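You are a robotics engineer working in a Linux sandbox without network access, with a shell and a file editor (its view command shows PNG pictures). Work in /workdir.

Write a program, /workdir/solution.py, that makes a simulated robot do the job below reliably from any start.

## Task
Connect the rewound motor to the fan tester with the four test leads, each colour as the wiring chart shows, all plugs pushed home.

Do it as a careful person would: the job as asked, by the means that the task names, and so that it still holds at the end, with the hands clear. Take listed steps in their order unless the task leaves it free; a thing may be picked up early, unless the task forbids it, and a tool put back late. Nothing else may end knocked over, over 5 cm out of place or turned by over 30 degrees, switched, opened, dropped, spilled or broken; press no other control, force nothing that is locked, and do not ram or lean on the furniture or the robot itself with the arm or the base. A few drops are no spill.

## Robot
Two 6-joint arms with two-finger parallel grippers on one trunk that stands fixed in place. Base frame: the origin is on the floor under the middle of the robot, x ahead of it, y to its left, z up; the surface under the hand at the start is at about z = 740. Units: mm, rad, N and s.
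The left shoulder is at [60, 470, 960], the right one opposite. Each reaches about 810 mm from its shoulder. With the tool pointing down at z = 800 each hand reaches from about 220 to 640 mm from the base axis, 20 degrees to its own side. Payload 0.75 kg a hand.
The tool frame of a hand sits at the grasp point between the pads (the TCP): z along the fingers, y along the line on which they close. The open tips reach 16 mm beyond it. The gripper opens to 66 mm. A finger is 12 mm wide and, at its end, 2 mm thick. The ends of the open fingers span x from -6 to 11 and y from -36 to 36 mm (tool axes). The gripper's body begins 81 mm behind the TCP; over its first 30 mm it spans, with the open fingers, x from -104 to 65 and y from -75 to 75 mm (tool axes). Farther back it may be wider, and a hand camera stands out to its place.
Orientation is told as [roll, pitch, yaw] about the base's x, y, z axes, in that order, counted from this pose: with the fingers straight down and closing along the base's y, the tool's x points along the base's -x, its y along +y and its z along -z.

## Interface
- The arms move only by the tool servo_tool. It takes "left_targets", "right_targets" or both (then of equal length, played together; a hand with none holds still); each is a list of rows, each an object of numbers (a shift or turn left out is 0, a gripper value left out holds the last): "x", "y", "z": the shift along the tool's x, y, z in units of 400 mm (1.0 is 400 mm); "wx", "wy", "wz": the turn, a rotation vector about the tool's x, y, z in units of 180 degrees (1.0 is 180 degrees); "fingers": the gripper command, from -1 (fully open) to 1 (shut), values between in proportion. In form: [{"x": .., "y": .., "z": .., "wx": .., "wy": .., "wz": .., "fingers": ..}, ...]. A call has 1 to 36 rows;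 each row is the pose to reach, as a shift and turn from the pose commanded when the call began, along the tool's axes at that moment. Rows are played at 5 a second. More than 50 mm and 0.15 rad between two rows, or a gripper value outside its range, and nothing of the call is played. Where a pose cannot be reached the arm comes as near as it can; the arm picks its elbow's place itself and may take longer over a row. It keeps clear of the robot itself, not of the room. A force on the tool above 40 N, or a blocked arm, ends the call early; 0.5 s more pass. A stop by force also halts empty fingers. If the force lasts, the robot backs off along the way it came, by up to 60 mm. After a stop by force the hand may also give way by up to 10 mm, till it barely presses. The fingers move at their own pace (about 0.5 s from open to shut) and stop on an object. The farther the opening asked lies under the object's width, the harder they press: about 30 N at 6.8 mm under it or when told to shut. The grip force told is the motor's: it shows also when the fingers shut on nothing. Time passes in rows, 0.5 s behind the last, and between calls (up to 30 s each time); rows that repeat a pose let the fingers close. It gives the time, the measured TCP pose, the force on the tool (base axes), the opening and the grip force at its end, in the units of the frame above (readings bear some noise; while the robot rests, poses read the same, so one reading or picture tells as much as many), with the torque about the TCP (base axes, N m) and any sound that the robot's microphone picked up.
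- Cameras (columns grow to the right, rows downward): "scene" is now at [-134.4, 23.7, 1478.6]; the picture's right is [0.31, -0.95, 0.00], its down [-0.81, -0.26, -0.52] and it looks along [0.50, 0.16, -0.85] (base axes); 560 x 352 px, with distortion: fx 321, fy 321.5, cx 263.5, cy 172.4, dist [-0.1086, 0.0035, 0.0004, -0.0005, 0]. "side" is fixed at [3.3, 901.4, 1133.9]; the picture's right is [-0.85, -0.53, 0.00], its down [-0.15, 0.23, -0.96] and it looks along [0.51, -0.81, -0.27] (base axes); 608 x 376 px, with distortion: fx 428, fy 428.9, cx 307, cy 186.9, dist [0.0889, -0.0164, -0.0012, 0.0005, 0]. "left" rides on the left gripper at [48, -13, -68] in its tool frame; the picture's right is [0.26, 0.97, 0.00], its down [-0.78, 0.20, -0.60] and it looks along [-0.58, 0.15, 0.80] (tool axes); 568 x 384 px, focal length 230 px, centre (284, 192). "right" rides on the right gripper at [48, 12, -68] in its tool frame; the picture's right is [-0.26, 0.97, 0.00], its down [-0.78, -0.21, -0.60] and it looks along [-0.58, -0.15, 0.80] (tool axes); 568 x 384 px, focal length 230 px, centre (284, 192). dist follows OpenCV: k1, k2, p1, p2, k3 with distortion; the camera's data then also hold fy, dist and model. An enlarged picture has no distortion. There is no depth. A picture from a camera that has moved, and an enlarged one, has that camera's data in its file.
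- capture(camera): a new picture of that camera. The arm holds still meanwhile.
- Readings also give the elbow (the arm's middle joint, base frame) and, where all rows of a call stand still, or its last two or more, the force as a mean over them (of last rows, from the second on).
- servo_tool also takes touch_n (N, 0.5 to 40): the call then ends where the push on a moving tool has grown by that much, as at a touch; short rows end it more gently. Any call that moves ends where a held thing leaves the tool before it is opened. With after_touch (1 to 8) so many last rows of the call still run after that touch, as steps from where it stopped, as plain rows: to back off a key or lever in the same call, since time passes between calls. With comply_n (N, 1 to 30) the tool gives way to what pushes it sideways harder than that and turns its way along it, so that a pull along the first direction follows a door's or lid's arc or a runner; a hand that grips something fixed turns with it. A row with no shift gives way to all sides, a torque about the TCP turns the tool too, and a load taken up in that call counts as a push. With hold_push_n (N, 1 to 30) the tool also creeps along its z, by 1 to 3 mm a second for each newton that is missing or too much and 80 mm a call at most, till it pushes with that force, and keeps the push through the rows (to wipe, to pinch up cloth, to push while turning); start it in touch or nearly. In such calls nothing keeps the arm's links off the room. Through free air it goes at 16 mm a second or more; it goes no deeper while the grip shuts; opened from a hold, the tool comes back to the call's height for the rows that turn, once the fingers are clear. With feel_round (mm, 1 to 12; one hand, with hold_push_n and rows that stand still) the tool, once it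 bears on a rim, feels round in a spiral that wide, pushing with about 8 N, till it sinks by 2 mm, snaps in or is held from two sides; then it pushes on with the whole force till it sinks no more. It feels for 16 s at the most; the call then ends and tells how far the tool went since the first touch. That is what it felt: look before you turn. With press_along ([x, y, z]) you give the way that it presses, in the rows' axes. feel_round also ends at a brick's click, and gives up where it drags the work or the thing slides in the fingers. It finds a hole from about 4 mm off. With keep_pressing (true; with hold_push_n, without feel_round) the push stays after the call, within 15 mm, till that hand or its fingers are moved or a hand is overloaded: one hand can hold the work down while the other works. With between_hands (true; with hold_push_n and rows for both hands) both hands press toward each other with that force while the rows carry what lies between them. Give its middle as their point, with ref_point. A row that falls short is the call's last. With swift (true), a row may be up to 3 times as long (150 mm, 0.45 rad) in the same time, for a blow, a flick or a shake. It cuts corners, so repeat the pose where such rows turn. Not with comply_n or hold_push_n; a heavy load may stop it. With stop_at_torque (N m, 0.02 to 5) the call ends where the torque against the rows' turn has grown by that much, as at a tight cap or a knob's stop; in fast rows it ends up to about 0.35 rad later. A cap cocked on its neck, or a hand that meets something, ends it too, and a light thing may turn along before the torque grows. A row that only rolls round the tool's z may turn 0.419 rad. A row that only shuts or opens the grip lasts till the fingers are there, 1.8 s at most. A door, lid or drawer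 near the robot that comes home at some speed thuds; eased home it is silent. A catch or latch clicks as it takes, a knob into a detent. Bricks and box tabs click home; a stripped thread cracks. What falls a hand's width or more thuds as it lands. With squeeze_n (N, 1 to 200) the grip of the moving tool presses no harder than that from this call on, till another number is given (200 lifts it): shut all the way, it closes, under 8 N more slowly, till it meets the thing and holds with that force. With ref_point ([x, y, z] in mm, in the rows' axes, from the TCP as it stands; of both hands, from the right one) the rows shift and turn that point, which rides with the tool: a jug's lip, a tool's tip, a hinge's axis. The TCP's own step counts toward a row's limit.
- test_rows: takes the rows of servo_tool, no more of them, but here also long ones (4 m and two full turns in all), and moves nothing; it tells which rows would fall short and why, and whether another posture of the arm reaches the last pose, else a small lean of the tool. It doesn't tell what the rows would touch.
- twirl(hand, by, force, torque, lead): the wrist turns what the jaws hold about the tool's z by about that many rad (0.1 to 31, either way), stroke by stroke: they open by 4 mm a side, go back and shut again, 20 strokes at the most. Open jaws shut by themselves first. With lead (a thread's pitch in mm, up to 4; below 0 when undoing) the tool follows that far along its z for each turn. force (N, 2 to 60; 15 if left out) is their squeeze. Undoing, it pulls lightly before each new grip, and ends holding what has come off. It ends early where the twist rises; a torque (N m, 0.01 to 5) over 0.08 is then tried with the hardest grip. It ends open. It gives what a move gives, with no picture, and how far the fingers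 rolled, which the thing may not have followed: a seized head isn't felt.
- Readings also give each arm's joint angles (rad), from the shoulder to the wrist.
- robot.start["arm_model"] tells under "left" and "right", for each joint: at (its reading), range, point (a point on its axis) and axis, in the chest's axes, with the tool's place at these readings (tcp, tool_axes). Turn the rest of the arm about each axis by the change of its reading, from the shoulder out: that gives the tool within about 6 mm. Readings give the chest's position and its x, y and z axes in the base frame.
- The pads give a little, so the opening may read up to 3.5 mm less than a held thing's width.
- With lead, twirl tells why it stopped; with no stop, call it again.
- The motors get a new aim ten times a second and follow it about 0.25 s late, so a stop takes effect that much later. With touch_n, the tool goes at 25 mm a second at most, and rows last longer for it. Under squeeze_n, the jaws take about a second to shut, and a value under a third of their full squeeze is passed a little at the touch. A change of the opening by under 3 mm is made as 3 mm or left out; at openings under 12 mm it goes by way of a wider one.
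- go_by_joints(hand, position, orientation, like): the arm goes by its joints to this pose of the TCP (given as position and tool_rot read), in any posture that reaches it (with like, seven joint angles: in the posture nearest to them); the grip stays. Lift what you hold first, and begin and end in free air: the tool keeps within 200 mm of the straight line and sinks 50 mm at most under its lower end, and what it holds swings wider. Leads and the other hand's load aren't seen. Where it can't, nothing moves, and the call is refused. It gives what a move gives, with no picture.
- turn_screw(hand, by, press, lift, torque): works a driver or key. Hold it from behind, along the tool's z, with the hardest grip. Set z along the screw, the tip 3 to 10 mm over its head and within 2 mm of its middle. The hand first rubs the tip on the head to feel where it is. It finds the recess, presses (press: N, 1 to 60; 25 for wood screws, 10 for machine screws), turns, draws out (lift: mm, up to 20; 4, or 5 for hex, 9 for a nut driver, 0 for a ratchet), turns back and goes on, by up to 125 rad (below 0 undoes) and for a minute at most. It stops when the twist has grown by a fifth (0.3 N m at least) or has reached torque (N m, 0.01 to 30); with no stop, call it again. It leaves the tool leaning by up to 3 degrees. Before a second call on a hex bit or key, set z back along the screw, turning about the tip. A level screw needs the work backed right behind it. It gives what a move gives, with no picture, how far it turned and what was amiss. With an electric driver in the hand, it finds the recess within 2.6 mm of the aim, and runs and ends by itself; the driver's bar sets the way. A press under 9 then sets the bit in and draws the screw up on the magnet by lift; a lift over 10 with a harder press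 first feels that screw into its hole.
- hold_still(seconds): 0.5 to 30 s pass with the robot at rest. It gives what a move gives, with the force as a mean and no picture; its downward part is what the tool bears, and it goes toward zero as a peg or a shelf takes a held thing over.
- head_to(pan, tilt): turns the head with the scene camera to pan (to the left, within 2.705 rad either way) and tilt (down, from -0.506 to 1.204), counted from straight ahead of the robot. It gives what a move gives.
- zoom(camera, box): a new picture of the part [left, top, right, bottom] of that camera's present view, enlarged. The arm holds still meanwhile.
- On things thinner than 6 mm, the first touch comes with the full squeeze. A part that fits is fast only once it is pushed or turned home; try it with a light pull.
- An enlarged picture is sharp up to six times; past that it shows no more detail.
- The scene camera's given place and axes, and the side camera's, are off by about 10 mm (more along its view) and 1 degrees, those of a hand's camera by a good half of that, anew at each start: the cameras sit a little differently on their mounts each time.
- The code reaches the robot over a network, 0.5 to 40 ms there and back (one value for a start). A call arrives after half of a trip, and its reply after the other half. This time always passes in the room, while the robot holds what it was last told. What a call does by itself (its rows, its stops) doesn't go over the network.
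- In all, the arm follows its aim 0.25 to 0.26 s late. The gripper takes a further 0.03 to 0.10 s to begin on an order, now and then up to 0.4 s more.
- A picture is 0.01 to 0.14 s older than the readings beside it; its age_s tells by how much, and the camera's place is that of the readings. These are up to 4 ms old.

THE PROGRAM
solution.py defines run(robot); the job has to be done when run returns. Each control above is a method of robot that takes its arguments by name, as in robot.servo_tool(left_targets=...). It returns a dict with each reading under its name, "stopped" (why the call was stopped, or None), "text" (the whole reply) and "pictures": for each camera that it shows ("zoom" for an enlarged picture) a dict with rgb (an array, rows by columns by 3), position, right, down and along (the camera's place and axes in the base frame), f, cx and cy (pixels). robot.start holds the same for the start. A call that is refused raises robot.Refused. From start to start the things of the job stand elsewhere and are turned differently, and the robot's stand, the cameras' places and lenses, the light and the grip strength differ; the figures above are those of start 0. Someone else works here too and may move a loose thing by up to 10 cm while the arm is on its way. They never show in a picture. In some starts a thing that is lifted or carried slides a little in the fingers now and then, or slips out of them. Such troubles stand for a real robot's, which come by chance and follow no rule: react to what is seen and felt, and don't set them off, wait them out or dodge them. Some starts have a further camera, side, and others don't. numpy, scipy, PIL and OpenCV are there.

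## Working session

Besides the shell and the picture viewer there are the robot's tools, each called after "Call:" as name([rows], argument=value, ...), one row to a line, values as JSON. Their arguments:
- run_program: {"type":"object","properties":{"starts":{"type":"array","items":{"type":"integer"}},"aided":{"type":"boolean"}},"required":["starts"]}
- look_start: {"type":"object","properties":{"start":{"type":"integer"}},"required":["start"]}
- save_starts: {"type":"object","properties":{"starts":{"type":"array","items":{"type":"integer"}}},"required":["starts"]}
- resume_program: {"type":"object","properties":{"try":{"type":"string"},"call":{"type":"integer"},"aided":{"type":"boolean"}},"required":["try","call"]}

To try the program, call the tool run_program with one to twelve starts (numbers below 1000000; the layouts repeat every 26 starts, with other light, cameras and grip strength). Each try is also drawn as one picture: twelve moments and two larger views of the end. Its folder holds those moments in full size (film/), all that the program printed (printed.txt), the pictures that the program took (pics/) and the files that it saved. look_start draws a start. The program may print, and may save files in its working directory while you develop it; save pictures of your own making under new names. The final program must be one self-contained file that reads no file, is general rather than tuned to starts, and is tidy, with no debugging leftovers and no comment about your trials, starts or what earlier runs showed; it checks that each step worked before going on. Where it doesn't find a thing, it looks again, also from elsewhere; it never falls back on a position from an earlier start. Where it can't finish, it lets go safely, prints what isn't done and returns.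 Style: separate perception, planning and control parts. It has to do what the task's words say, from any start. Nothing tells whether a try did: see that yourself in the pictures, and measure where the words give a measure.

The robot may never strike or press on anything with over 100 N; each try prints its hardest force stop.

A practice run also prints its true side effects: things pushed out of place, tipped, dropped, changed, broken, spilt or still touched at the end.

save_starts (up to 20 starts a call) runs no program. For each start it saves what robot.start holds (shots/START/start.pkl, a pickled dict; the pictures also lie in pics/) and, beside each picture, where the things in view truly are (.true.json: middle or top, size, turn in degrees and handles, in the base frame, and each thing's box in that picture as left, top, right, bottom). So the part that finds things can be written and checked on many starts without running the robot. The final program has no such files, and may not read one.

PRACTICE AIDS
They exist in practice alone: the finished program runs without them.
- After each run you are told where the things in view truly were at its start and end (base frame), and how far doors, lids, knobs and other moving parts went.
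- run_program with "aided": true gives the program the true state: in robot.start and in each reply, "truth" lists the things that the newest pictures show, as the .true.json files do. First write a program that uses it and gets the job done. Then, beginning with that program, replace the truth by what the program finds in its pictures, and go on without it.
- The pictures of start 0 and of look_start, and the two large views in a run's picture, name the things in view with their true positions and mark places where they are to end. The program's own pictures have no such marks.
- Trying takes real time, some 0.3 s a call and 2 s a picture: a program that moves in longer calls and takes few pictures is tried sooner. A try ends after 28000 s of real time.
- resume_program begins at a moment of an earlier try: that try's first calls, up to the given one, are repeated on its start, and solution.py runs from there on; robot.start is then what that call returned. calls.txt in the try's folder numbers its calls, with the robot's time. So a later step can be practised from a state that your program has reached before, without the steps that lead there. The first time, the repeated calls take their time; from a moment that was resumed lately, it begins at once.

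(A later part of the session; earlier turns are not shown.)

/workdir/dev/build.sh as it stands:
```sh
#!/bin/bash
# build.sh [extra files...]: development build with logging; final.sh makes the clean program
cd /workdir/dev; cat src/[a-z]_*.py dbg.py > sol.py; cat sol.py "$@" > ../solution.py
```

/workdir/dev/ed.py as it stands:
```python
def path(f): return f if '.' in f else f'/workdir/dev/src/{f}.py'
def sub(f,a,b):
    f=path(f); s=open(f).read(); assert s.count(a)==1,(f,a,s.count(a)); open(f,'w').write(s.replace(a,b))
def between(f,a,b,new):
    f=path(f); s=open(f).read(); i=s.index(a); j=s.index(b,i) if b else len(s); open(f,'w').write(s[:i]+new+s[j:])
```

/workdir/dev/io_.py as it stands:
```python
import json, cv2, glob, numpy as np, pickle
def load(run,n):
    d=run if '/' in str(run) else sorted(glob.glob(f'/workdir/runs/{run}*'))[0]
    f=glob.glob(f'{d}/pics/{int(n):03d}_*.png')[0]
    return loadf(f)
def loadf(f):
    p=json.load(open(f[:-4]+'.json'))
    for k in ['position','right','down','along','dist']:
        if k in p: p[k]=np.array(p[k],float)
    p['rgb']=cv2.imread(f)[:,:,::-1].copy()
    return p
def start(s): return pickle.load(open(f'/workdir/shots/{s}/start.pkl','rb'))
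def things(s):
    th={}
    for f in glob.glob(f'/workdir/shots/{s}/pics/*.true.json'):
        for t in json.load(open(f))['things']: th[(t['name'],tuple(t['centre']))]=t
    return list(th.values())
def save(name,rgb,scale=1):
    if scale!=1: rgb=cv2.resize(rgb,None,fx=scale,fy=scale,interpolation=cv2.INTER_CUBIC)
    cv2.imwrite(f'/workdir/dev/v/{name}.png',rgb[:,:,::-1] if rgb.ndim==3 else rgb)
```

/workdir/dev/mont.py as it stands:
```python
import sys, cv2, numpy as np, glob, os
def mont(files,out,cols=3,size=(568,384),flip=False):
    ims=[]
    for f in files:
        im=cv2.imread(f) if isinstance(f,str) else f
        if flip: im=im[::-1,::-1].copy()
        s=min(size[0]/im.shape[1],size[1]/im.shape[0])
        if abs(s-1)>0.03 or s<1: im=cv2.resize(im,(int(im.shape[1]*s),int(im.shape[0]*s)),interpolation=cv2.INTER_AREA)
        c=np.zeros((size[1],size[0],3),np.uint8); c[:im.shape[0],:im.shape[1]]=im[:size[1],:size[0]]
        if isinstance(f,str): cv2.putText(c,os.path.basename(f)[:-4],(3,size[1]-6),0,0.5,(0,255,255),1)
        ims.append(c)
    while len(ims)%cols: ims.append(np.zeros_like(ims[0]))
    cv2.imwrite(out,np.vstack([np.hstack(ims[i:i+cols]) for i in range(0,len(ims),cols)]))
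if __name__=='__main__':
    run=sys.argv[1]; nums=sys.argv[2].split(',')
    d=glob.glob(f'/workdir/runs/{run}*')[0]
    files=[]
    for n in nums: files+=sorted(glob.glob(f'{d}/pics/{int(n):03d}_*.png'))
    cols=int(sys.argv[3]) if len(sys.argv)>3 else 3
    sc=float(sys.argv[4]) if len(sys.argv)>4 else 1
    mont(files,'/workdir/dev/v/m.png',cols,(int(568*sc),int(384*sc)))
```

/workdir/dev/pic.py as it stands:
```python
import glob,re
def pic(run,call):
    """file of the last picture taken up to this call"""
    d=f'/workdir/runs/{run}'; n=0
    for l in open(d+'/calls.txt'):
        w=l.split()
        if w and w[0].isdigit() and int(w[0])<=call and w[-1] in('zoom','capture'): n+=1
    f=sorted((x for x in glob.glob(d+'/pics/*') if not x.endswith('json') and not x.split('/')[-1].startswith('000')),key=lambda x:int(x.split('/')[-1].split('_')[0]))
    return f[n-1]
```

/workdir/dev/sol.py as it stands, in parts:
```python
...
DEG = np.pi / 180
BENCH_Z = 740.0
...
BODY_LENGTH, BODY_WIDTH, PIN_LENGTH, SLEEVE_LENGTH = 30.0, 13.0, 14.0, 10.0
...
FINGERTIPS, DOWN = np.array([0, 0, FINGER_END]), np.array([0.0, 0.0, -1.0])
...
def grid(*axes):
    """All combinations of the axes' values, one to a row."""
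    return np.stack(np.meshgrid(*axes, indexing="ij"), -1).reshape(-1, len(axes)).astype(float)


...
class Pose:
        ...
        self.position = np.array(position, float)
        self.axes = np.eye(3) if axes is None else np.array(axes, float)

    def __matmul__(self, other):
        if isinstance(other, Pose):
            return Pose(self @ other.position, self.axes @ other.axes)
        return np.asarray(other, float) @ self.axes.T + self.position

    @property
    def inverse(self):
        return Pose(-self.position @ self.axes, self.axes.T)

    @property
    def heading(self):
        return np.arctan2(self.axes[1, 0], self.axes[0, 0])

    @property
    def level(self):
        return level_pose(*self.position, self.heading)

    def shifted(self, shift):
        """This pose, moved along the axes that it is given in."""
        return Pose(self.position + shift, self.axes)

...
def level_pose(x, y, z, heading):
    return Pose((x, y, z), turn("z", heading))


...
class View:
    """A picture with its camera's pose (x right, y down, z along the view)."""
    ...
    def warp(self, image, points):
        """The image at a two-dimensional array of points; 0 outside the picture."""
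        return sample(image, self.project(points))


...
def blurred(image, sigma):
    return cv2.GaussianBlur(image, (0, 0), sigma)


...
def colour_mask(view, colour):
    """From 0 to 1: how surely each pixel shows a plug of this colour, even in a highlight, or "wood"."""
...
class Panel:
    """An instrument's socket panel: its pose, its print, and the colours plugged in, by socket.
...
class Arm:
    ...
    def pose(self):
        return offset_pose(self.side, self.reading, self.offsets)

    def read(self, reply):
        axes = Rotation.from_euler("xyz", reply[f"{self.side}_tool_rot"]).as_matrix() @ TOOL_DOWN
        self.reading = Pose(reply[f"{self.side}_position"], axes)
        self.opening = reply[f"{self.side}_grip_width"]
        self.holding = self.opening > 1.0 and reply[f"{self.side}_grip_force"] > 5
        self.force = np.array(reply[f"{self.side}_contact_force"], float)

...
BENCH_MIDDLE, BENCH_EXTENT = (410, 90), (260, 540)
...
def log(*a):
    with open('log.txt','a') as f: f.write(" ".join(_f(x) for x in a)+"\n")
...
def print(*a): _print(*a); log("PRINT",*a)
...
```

View /workdir/dev/v/a.jpg

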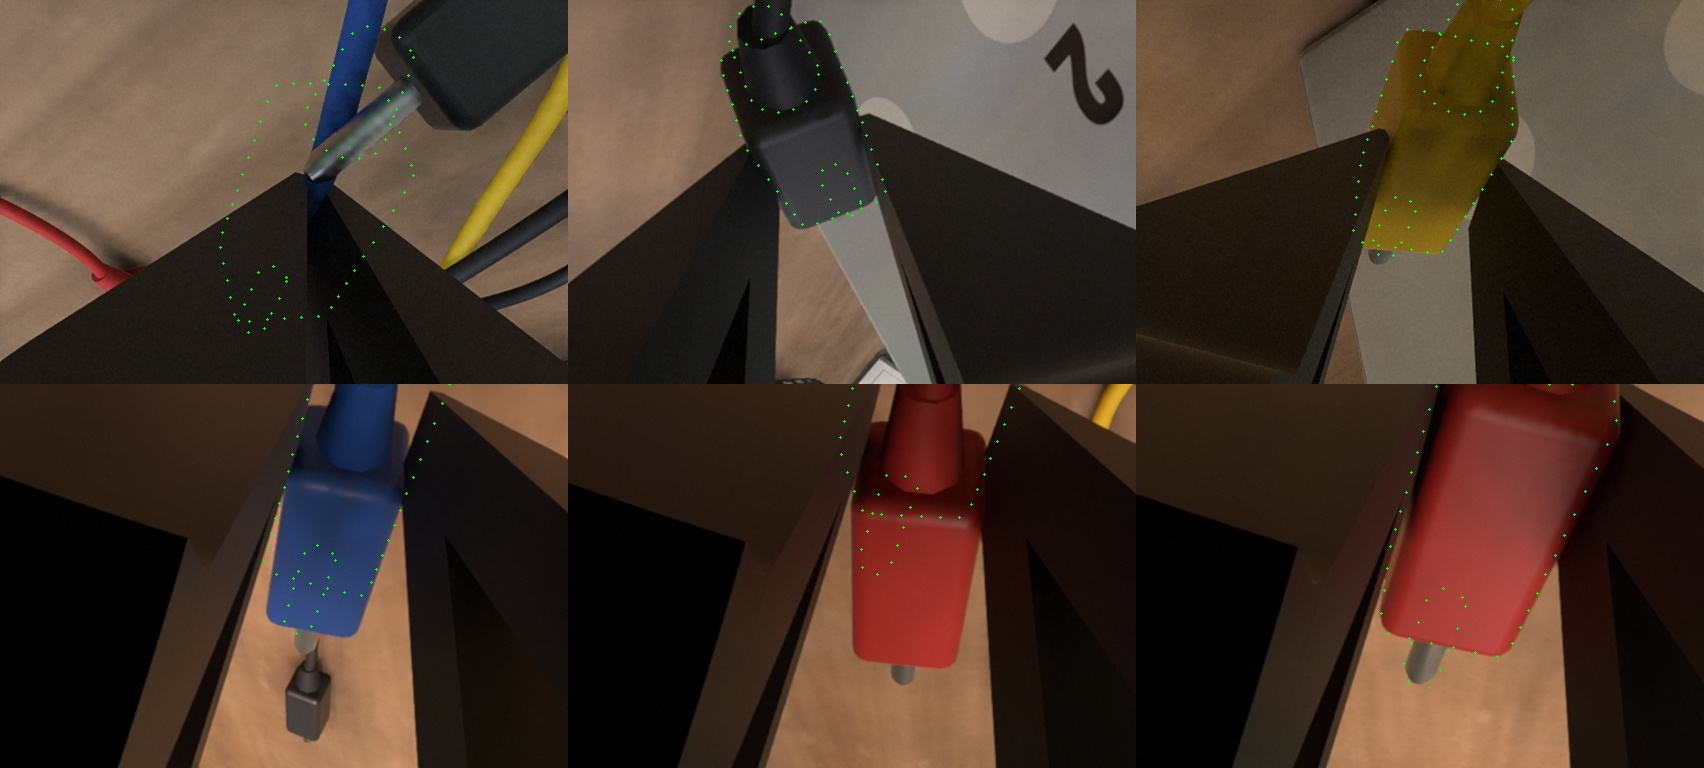

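```bash
cd /workdir/dev; grep -n "grasp.rise" src_0*/p_skills.py | cut -c1-200; cat > t42.py <<'E'
import re,glob,sys
rows=[]
for d in sorted(sum((glob.glob(f'/workdir/runs/{a}*') for a in sys.argv[1:]),[])):
    L=open(d+'/log.txt').read().splitlines(); st=None
    for i,l in enumerate(L):
        n=[float(x) for x in re.findall(r'-?\d+\.?\d*',l)]
        if l.startswith('CHOICE') and 'inf' not in l: g=n[1:5]; tow='True' in l; side='l' if 'left' in l else 'r'; rolled=''
        if l.startswith('ROLLED') and len(n)>2: g[1]=n[2]; rolled='R%.0f'%n[0]
        if l.startswith('astride'): a=n[:3]
        if l.startswith('soft width'): sw=n[0]
        if l.startswith('width'):
            w=n[0]; h=next((x for x in L[i+1:i+4] if x.startswith('held')),None)
            hn=[float(x) for x in re.findall(r'-?\d+\.?\d*',h)] if h else None
            if not tow: rows.append((abs(g[1]),abs(g[2]),d[-11:],side,g[:3],rolled,a,sw,w,hn and (hn[8],hn[10]-g[0]+20,hn[12])))
import numpy as np
for r in sorted(rows):
    if r[0]>=15: print(*r[2:])
for lo in (0,5,10):
    z=[r[-1][0] for r in rows if r[0]==lo and r[-1]]; print(lo,len(z),np.mean(z),np.std(z),np.min(z))
E
python3 t42.py 048 050 053 056 057
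```

```text
src_048/p_skills.py:75:    arm.play([arm.pose.shifted(0.7 * grasp.rise * grasp.by_pin * DOWN)] * 4, 0.0, squeeze_n=10)
src_050/p_skills.py:75:    arm.play([arm.pose.shifted(0.7 * grasp.rise * grasp.by_pin * DOWN)] * 4, 0.0, squeeze_n=10)
src_053/p_skills.py:75:    arm.play([arm.pose.shifted(0.7 * grasp.rise * grasp.by_pin * DOWN)] * 4, 0.0, squeeze_n=10)
src_056/p_skills.py:75:    arm.play([arm.pose.shifted(0.7 * grasp.rise * grasp.by_pin * DOWN)] * 4, 0.0, squeeze_n=10)
src_057/p_skills.py:75:    arm.play([arm.pose.shifted(0.7 * grasp.rise * grasp.by_pin * DOWN)] * 4, 0.0, squeeze_n=10)
/053_start3 l [20.0, -15.0, 0.0]  [-0.76, 0.59, 2.07] 15.0 12.2 (3.0, -0.3999999999999986, 0.94)
048_start13 r [25.0, 15.0, 0.0]  [-2.13, 3.49, 1.11] 12.4 11.9 (-1.1, 1.5, 0.98)
050_start15 l [20.0, 15.0, 0.0]  [1.69, -2.57, 1.82] 15.2 11.9 (1.4, -0.3000000000000007, 1.0)
056_start19 l [30.0, 15.0, 0.0]  [-0.0, 1.4, 2.13] 12.5 11.9 (-0.3, 0.3000000000000007, 0.9)
057_start32 l [15.0, -15.0, 0.0]  [1.06, -0.58, -2.36] 14.3 11.8 (1.7, -0.3999999999999986, 0.63)
/050_start2 l [20.0, -15.0, -15.0]  [-0.35, 0.32, 1.24] 12.5 11.9 (-0.3, 0.8999999999999986, 1.0)
/050_start4 l [20.0, -15.0, -15.0]  [-0.32, -3.95, 0.39] 12.5 11.8 (-0.7, 1.5, 1.0)
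/053_start2 l [20.0, -15.0, -15.0]  [-0.19, -1.91, 1.17] 12.5 11.8 (-0.3, 0.6000000000000014, 0.98)
/053_start3 r [30.0, 15.0, 15.0]  [-2.5, 2.33, 1.1] 12.5 12.0 (-1.7, 0.8000000000000007, 1.0)
/053_start4 l [20.0, -15.0, -15.0]  [-0.15, -2.94, 0.42] 12.5 11.8 (-0.6, 1.8000000000000007, 0.98)
/056_start4 l [20.0, -15.0, -15.0]  [-1.4, -1.0, 0.89] 14.8 12.2 (-0.0, 0.6999999999999993, 0.98)
/056_start9 r [25.0, -15.0, -15.0]  [-1.0, 1.26, 0.63] 12.6 11.9 (-0.1, -0.5, 0.89)
048_start15 l [15.0, -15.0, -15.0]  [3.02, -2.07, -0.32] 12.5 11.9 (0.6, 0.3000000000000007, 1.0)
048_start19 l [20.0, -15.0, -15.0]  [1.34, -1.73, 0.57] 12.5 11.9 (0.3, -1.0, 0.99)
048_start19 r [35.0, 15.0, 15.0]  [0.33, -2.61, 2.19] 12.5 11.9 (-1.3, -0.6000000000000014, 0.98)
048_start19 r [35.0, 15.0, 15.0]  [0.9, -1.14, 2.57] 12.5 11.9 (-0.9, -1.3999999999999986, 0.97)
056_start19 l [20.0, -15.0, -15.0]  [-1.02, -1.63, 0.43] 15.1 11.9 (0.4, 1.0, 1.0)
056_start19 r [20.0, 15.0, 15.0]  [-0.91, 0.02, 1.21] 15.1 11.9 (0.0, -0.10000000000000142, 1.0)
057_start28 l [20.0, -15.0, -15.0]  [-0.31, -1.39, 0.63] 15.1 11.9 (0.3, -0.1999999999999993, 0.99)
057_start29 r [30.0, 15.0, 15.0]  [-2.78, 0.83, 1.41] 12.5 11.8 (-0.7, 0.3999999999999986, 1.0)
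057_start36 l [20.0, -15.0, -15.0]  [-1.94, -1.55, 1.06] 14.8 12.0 (-0.3, 0.8999999999999986, 0.98)
/050_start3 r [35.0, 15.0, 30.0]  [-1.7, 0.36, 2.49] 12.9 12.2 (-5.8, 0.5, 0.54)
053_start12 r [25.0, 15.0, 30.0]  [-1.9, 0.84, 1.05] 12.5 12.0 (-0.3, -0.3000000000000007, 0.95)
/050_start1 r [25.0, 20.0, 15.0]  [-1.58, 0.79, 1.51] 15.7 11.9 (-0.4, 0.1999999999999993, 1.0)
/050_start3 l [20.0, -20.0, -15.0]  [-1.51, -1.41, 1.37] 15.4 14.8 (-1.0, 1.1999999999999993, 0.97)
/050_start5 r [30.0, 20.0, 15.0]  [-2.43, -0.79, 2.32] 16.1 11.8 (-2.5, -0.10000000000000142, 1.0)
/050_start7 l [15.0, 20.0, 15.0]  [0.35, -0.46, -0.14] 12.3 12.0 (-0.4, 0.6999999999999993, 0.6)
/050_start7 r [25.0, -20.0, -15.0]  [2.82, 0.34, 0.64] 12.3 11.7 (-0.0, -0.8000000000000007, 0.97)
/056_start3 l [20.0, -20.0, -15.0]  [0.13, -1.32, 1.07] 14.8 14.2 (-1.5, 11.2, 0.77)
/056_start7 l [15.0, 20.0, 15.0]  [-0.15, -0.98, 0.0] 15.0 12.0 (0.1, -1.0, 0.64)
/056_start7 r [25.0, -20.0, -15.0]  [-0.88, 0.2, 0.63] 12.3 12.0 (-0.1, -1.0, 0.91)
/056_start9 l [20.0, 20.0, 15.0]  [-0.41, -0.7, 0.72] 15.6 11.9 (1.0, -0.6000000000000014, 0.93)
048_start15 l [20.0, 20.0, 15.0]  [2.38, -3.97, 2.13] 15.5 14.9 (-0.4, -11.3, 0.37)
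048_start17 l [20.0, -20.0, -15.0]  [0.81, 0.74, 1.49] 15.5 12.0 (-0.1, -1.3000000000000007, 0.83)
048_start18 l [25.0, -20.0, -15.0]  [-1.22, -2.38, 1.65] 12.2 11.9 (-2.6, 1.3000000000000007, 1.0)
050_start18 l [25.0, -20.0, -15.0]  [-1.83, -1.65, 1.97] 13.0 11.9 (-1.4, 0.5, 1.0)
053_start12 l [20.0, -20.0, -15.0]  [-1.32, -0.16, 0.72] 15.2 12.0 (1.9, -0.8000000000000007, 0.94)
057_start26 l [20.0, -20.0, -15.0]  [-0.92, -0.51, 1.18] 15.7 12.1 (-0.9, -0.3999999999999986, 0.99)
057_start27 r [25.0, 20.0, 15.0]  [-0.33, 1.05, 1.82] 15.6 12.0 (-1.3, 0.6000000000000014, 1.0)
057_start29 l [20.0, -20.0, -15.0]  [-0.05, -2.09, 1.47] 12.4 11.9 (-0.3, 1.3000000000000007, 1.0)
057_start31 r [30.0, 20.0, 15.0]  [-1.8, 1.01, 1.98] 16.0 12.1 (0.4, -0.3000000000000007, 0.91)
057_start32 l [20.0, -20.0, -15.0]  [-0.5, -0.13, -0.73] 14.6 13.9 (2.6, -0.3000000000000007, 0.39)
057_start32 l [25.0, 20.0, 15.0]  [-0.56, 0.17, 3.84] 0.0 0.0 None
057_start34 r [25.0, 20.0, 15.0]  [-1.67, -0.1, 1.46] 15.8 11.9 (-0.6, 0.3000000000000007, 1.0)
/053_start3 l [20.0, -20.0, -30.0]  [-0.99, -2.35, 1.54] 13.9 12.2 (-1.7, 11.0, 0.75)
/056_start3 r [35.0, 20.0, 30.0]  [-2.46, -0.25, 3.12] 14.6 12.3 (-5.9, 0.6000000000000014, 0.37)
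048_start13 l [25.0, -20.0, -30.0]  [-1.04, -0.5, 1.16] 12.4 11.9 (-0.8, 1.1000000000000014, 1.0)
048_start16 l [20.0, -20.0, -30.0]  [-0.3, -1.1, 1.26] 14.9 11.9 (0.1, 0.0, 0.98)
050_start15 r [35.0, 20.0, 30.0]  [-2.26, -1.17, 2.94] 16.8 11.9 (-2.5, 0.6999999999999993, 1.0)
050_start18 r [25.0, 20.0, 30.0]  [-1.99, -0.42, 1.33] 12.2 11.9 (-1.4, 0.5, 0.98)
056_start13 l [25.0, -20.0, -30.0]  [-0.65, -1.85, 1.54] 12.4 11.9 (-0.9, 0.5, 1.0)
057_start26 l [30.0, 20.0, 30.0]  [0.15, 0.82, 1.81] 13.7 12.2 (-9.1, 0.3000000000000007, 0.33)
057_start32 l [30.0, 20.0, 30.0]  [0.12, 0.48, 4.5] 0.0 0.0 None
057_start32 r [35.0, 20.0, 30.0]  [-0.58, 1.67, 2.68] 15.2 12.1 (-0.5, 0.5, 0.77)
057_start34 l [25.0, -30.0, 0.0] R-43 [0.64, 1.76, -1.73] 12.4 11.9 (-0.8, 0.5, 1.0)
048_start15 l [20.0, -35.0, 0.0] R-35 [0.74, 2.71, -0.7] 12.5 11.9 (-0.5, 10.5, 0.82)
/056_start9 r [25.0, 35.0, -15.0] R20 [0.97, -1.49, -1.37] 0.0 0.0 None
0 135 0.07481481481481478 0.9863301617251039 -5.5
5 49 -0.12244897959183673 0.9553854454814216 -3.8
10 38 -0.23157894736842102 0.8150251088020781 -3.2
```

```bash
cd /workdir/dev; python3 - <<'E'
from ed import *
sub('i_plan','''    @property
    def squared(self):''','''    @property
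    def sinkage(self):
        """How far the hand can sink while the fingers close, with the lower one on the bench."""
        return self.rise * (1 - (4.0 if self.by_pin else BODY_WIDTH) / self.opening)

    @property
    def squared(self):''')
sub('p_skills','arm.pose.shifted(0.7 * grasp.rise * grasp.by_pin * DOWN)','arm.pose.shifted(grasp.sinkage * DOWN)')
E
./build.sh; cat corpus.py | head -50; sed -n 1,75p ../runs/057_start26/calls.txt | awk '{printf "%s:%s ",$1,$4}'; grep -n "^panel\|^adopt" ../runs/057_start26/log.txt | tail -12
```

```text
"""Pairs the overlays of old runs with their pictures: corpus.pkl holds (run, kind, pic file, side, mount, log context)."""
import glob,re,pickle,sys,os,json,cv2,numpy as np
import sol; from sol import *
from io_ import loadf
sol.log=lambda *a:None
def small(f): return cv2.resize(cv2.imread(f),(36,24),interpolation=cv2.INTER_AREA).astype(np.float32)
def build(d):
    pics=sorted(glob.glob(d+'/pics/*_zoom.png'),key=lambda f:int(os.path.basename(f).split('_')[0])); S=np.array([small(f) for f in pics])
    mounts={}
    for side in SIDES:
        first=loadf(glob.glob(d+f'/pics/000_{side}.png')[0]) if glob.glob(d+f'/pics/000_{side}.png') else None
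        f=[f for f in sorted(glob.glob(d+f'/pics/*_{side}.png')) if '/000_' not in f][0]
        s=1 if side=='left' else -1
        from io_ import start
        st=start(0); rd=Pose(st[side+'_position'],Rotation.from_euler('xyz',st[side+'_tool_rot']).as_matrix()@TOOL_DOWN)
        n=int(d.split('start')[-1])
        if os.path.exists(f'/workdir/shots/{n}'):
            st=start(n); rd=Pose(st[side+'_position'],Rotation.from_euler('xyz',st[side+'_tool_rot']).as_matrix()@TOOL_DOWN)
        stated=rd.inverse@View(st['pictures'][side]).camera
        p=loadf(f); m,share=calibrate_hand_camera(p,View(p).camera@stated.inverse,66.0); mounts[side]=(stated,m)
    out=[]; lines=open(d+'/log.txt').read().splitlines(); ctx={}; last=0
    for i,l in enumerate(lines):
        if l.startswith('panel'): w=re.findall(r'-?\d+\.?\d*',l); ctx[l.split()[1]]=[float(x) for x in w[1:5]]
        if l.startswith('CHOICE'): ctx['choice']=l; ctx['nth']=0
        if l.startswith('held'): ctx['held']=l
        m=re.match(r'\s+(d\d+_(plug|high))',l)
        if m and 'choice' in ctx:
            e=np.abs(S-small(f'{d}/{m.group(1)}.jpg')).mean((1,2,3)); e[:last]=999; k=e.argmin(); last=k
            side='left' if 'left' in ctx['choice'] else 'right'
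            out.append(dict(ctx,run=d,kind=m.group(2),overlay=f'{d}/{m.group(1)}.jpg',pic=pics[k],err=e[k],side=side,mounts=mounts[side],before=lines[i-1],after=lines[i+1] if i+1<len(lines) else ''))
            ctx['nth']+=1
    return out
def view_of(c,opening):
    p=loadf(c['pic']); stated,m=c['mounts']; tool=View(p).camera@stated.inverse
    return View(p,tool@m,tool,opening)
if __name__=='__main__':
    C=pickle.load(open('corpus.pkl','rb')) if os.path.exists('corpus.pkl') else []
    for a in sys.argv[1:]:
        for d in sorted(glob.glob(f'/workdir/runs/{a}*')): C=[c for c in C if c['run']!=d]+build(d); print(d,len(C),max(c['err'] for c in C))
    pickle.dump(C,open('corpus.pkl','wb'))
1:servo_tool 2:capture 3:servo_tool 4:servo_tool 5:servo_tool 6:capture 7:servo_tool 8:head_to 9:capture 10:zoom 11:zoom 12:zoom 13:zoom 14:zoom 15:servo_tool 16:zoom 17:zoom 18:servo_tool 19:zoom 20:zoom 21:servo_tool 22:servo_tool 23:zoom 24:zoom 25:servo_tool 26:servo_tool 27:zoom 28:zoom 29:servo_tool 30:servo_tool 31:zoom 32:zoom 33:servo_tool 34:servo_tool 35:zoom 36:zoom 37:servo_tool 38:servo_tool 39:zoom 40:zoom 41:servo_tool 42:servo_tool 43:zoom 44:zoom 45:servo_tool 46:servo_tool 47:zoom 48:zoom 49:zoom 50:zoom 51:zoom 52:zoom 53:zoom 54:servo_tool 55:servo_tool 56:zoom 57:zoom 58:servo_tool 59:zoom 60:servo_tool 61:zoom 62:servo_tool 63:servo_tool 64:servo_tool 65:servo_tool 66:servo_tool 67:servo_tool 68:servo_tool 69:zoom 70:servo_tool 71:servo_tool 72:servo_tool 73:zoom 74:zoom 75:servo_tool 3:panel tester 0.87 [592.1  70.4 788.5] -13.37
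4:panel motor 0.86 [565.6 316.4 788.5] 8.78
5:adopt [0. 0. 0. 0. 0. 0.] [0. 0. 0. 0. 0. 0.] [0. 0. 0.]
14:adopt [-0.2  0.5  0.2  1.9 -0.8  0.4] [0. 0. 0. 0. 0. 0.] [-19.8 -28.    0. ]
22:adopt [-0.3 -0.   0.  -0.6  0.2  2.3] [0. 0. 0. 0. 0. 0.] [-26.6 -30.3   0. ]
30:adopt [ 0.6  0.4 -0.1 -0.9 -1.   4.1] [0. 0. 0. 0. 0. 0.] [-21.5 -28.8   0. ]
38:adopt [ 0.6  0.6 -0.4 -0.9 -0.8  4. ] [0. 0. 0. 0. 0. 0.] [-20.9 -29.    0. ]
48:adopt [ 0.9  0.6 -0.4 -0.9 -0.8  4. ] [-0.8 -0.2 -0.3  1.2 -0.4  0.5] [-20.2 -26.4   0. ]
56:adopt [ 1.   0.6 -0.4 -0.9 -0.8  4. ] [-0.1  0.3 -0.5 -0.3 -0.4  1.5] [-19.8 -25.1   0. ]
64:adopt [ 0.9  0.6 -0.3 -0.9 -0.8  4. ] [-0.2  0.3 -0.5 -0.2 -0.3  1.8] [-20.4 -25.8   0. ]
```

```bash
cd /workdir/dev; cat > t43.py <<'E'
import sys,glob,re
import sol
from sol import *
from io_ import loadf
from pic import pic
from mont import mont
sol.log=lambda *a:None
def survey(run,k=0):
    L=open(f'/workdir/runs/{run}/log.txt').read().splitlines()
    ch=[i for i,l in enumerate(L) if l.startswith('CHOICE') and L[i-1].startswith('lying')]
    i=ch[k]; call=int(L[i].split()[-1])
    ad=[l for l in L[:i] if l.startswith('adopt')]
    shift=np.array([float(x) for x in re.findall(r'-?\d+\.?\d*',ad[-1])][-3:]) if ad else np.zeros(3)
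    views=[]
    for c in (call-1,call):
        p=loadf(pic(run,c)); views.append(View(p,View(p).camera.shifted(shift)))
    panels=[]
    for l in L:
        if l.startswith('panel'):
            n=[float(x) for x in re.findall(r'-?\d+\.?\d*',l)]; panels.append(Panel(l.split()[1],level_pose(*n[1:4],n[4]*DEG).shifted(shift),None,None))
    return views,panels[:2]
XS,YS=np.arange(100,700,2.0),np.arange(-500,700,2.0)
PL=grid(XS,YS,(BENCH_Z,)).reshape(len(XS),len(YS),3)
def bird(views):
    im=np.zeros(PL.shape,np.float32)
    for v in views:
        w=v.warp(v.rgb,PL); im=np.where(w.sum(2,keepdims=True)>0,w,im)
    return im.astype(np.uint8)
def px(p): return (int((p[1]-YS[0])/2),int((p[0]-XS[0])/2))
def bench_outline(views):
    xs, ys = (np.arange(c - e - 60, c + e, 4.0) for c, e in zip(BENCH_MIDDLE, BENCH_EXTENT))
    places = grid(xs, ys, (BENCH_Z,)).reshape(len(xs), len(ys), 3)
    wood = np.max([view.warp(colour_mask(view, "wood"), places) for view in views], 0)
    labels, _ = ndimage.label(ndimage.binary_opening(blurred(wood, 2.0) > 0.5, np.ones((5, 5))))
    top = labels == np.bincount(labels[labels > 0]).argmax()
    return cv2.convexHull(places[top][:, :2].astype(np.float32))
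if __name__=='__main__':
    ims=[]
    for d in sorted(sum((glob.glob(f'/workdir/runs/{a}*') for a in sys.argv[1:]),[])):
        run=d.split('/')[-1]; views,panels=survey(run)
        im=bird(views).copy(); h=bench_outline(views)[:,0]
        cv2.polylines(im,[np.array([px(p) for p in h])],True,(0,255,0),1)
        im=im[::-1,::-1,::-1].copy(); cv2.putText(im,run,(5,15),0,0.5,(0,255,255),1); ims.append(im)
        print(run,[np.round(p.pose.position[:2]) for p in panels],'edge',[round(400-cv2.pointPolygonTest(h,(400.0,y),True)) for y in (0.,150.)])
    mont(ims,'v/a.jpg',3,(600,300))
E
python3 t43.py 056 057 050_start1 053_start12
```

```text
050_start1 [array([477., 168.]), array([458., -58.])] edge [218, 218]
050_start15 [array([484., 179.]), array([475., -61.])] edge [213, 211]
050_start18 [array([574., 157.]), array([ 562., -101.])] edge [294, 296]
053_start12 [array([474., 141.]), array([462., -93.])] edge [198, 197]
056_start13 [array([533., 175.]), array([518., -71.])] edge [232, 239]
056_start19 [array([568.,  18.]), array([557., 255.])] edge [230, 238]
056_start3 [array([522., 169.]), array([556., -57.])] edge [233, 241]
056_start4 [array([555.,  34.]), array([523., 250.])] edge [235, 240]
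056_start7 [array([437., 117.]), array([ 441., -112.])] edge [222, 223]
056_start9 [array([458., 139.]), array([ 466., -112.])] edge [226, 226]
057_start26 [array([572.,  45.]), array([545., 291.])] edge [226, 233]
057_start27 [array([483., 183.]), array([470., -48.])] edge [221, 217]
057_start28 [array([509., -31.]), array([483., 221.])] edge [222, 222]
057_start29 [array([523., 172.]), array([559., -60.])] edge [226, 235]
057_start31 [array([516., 108.]), array([ 530., -135.])] edge [230, 230]
057_start32 [array([518., 200.]), array([501., -43.])] edge [245, 247]
057_start34 [array([497., 203.]), array([494., -20.])] edge [229, 228]
057_start36 [array([499., 215.]), array([524., -17.])] edge [229, 227]
```

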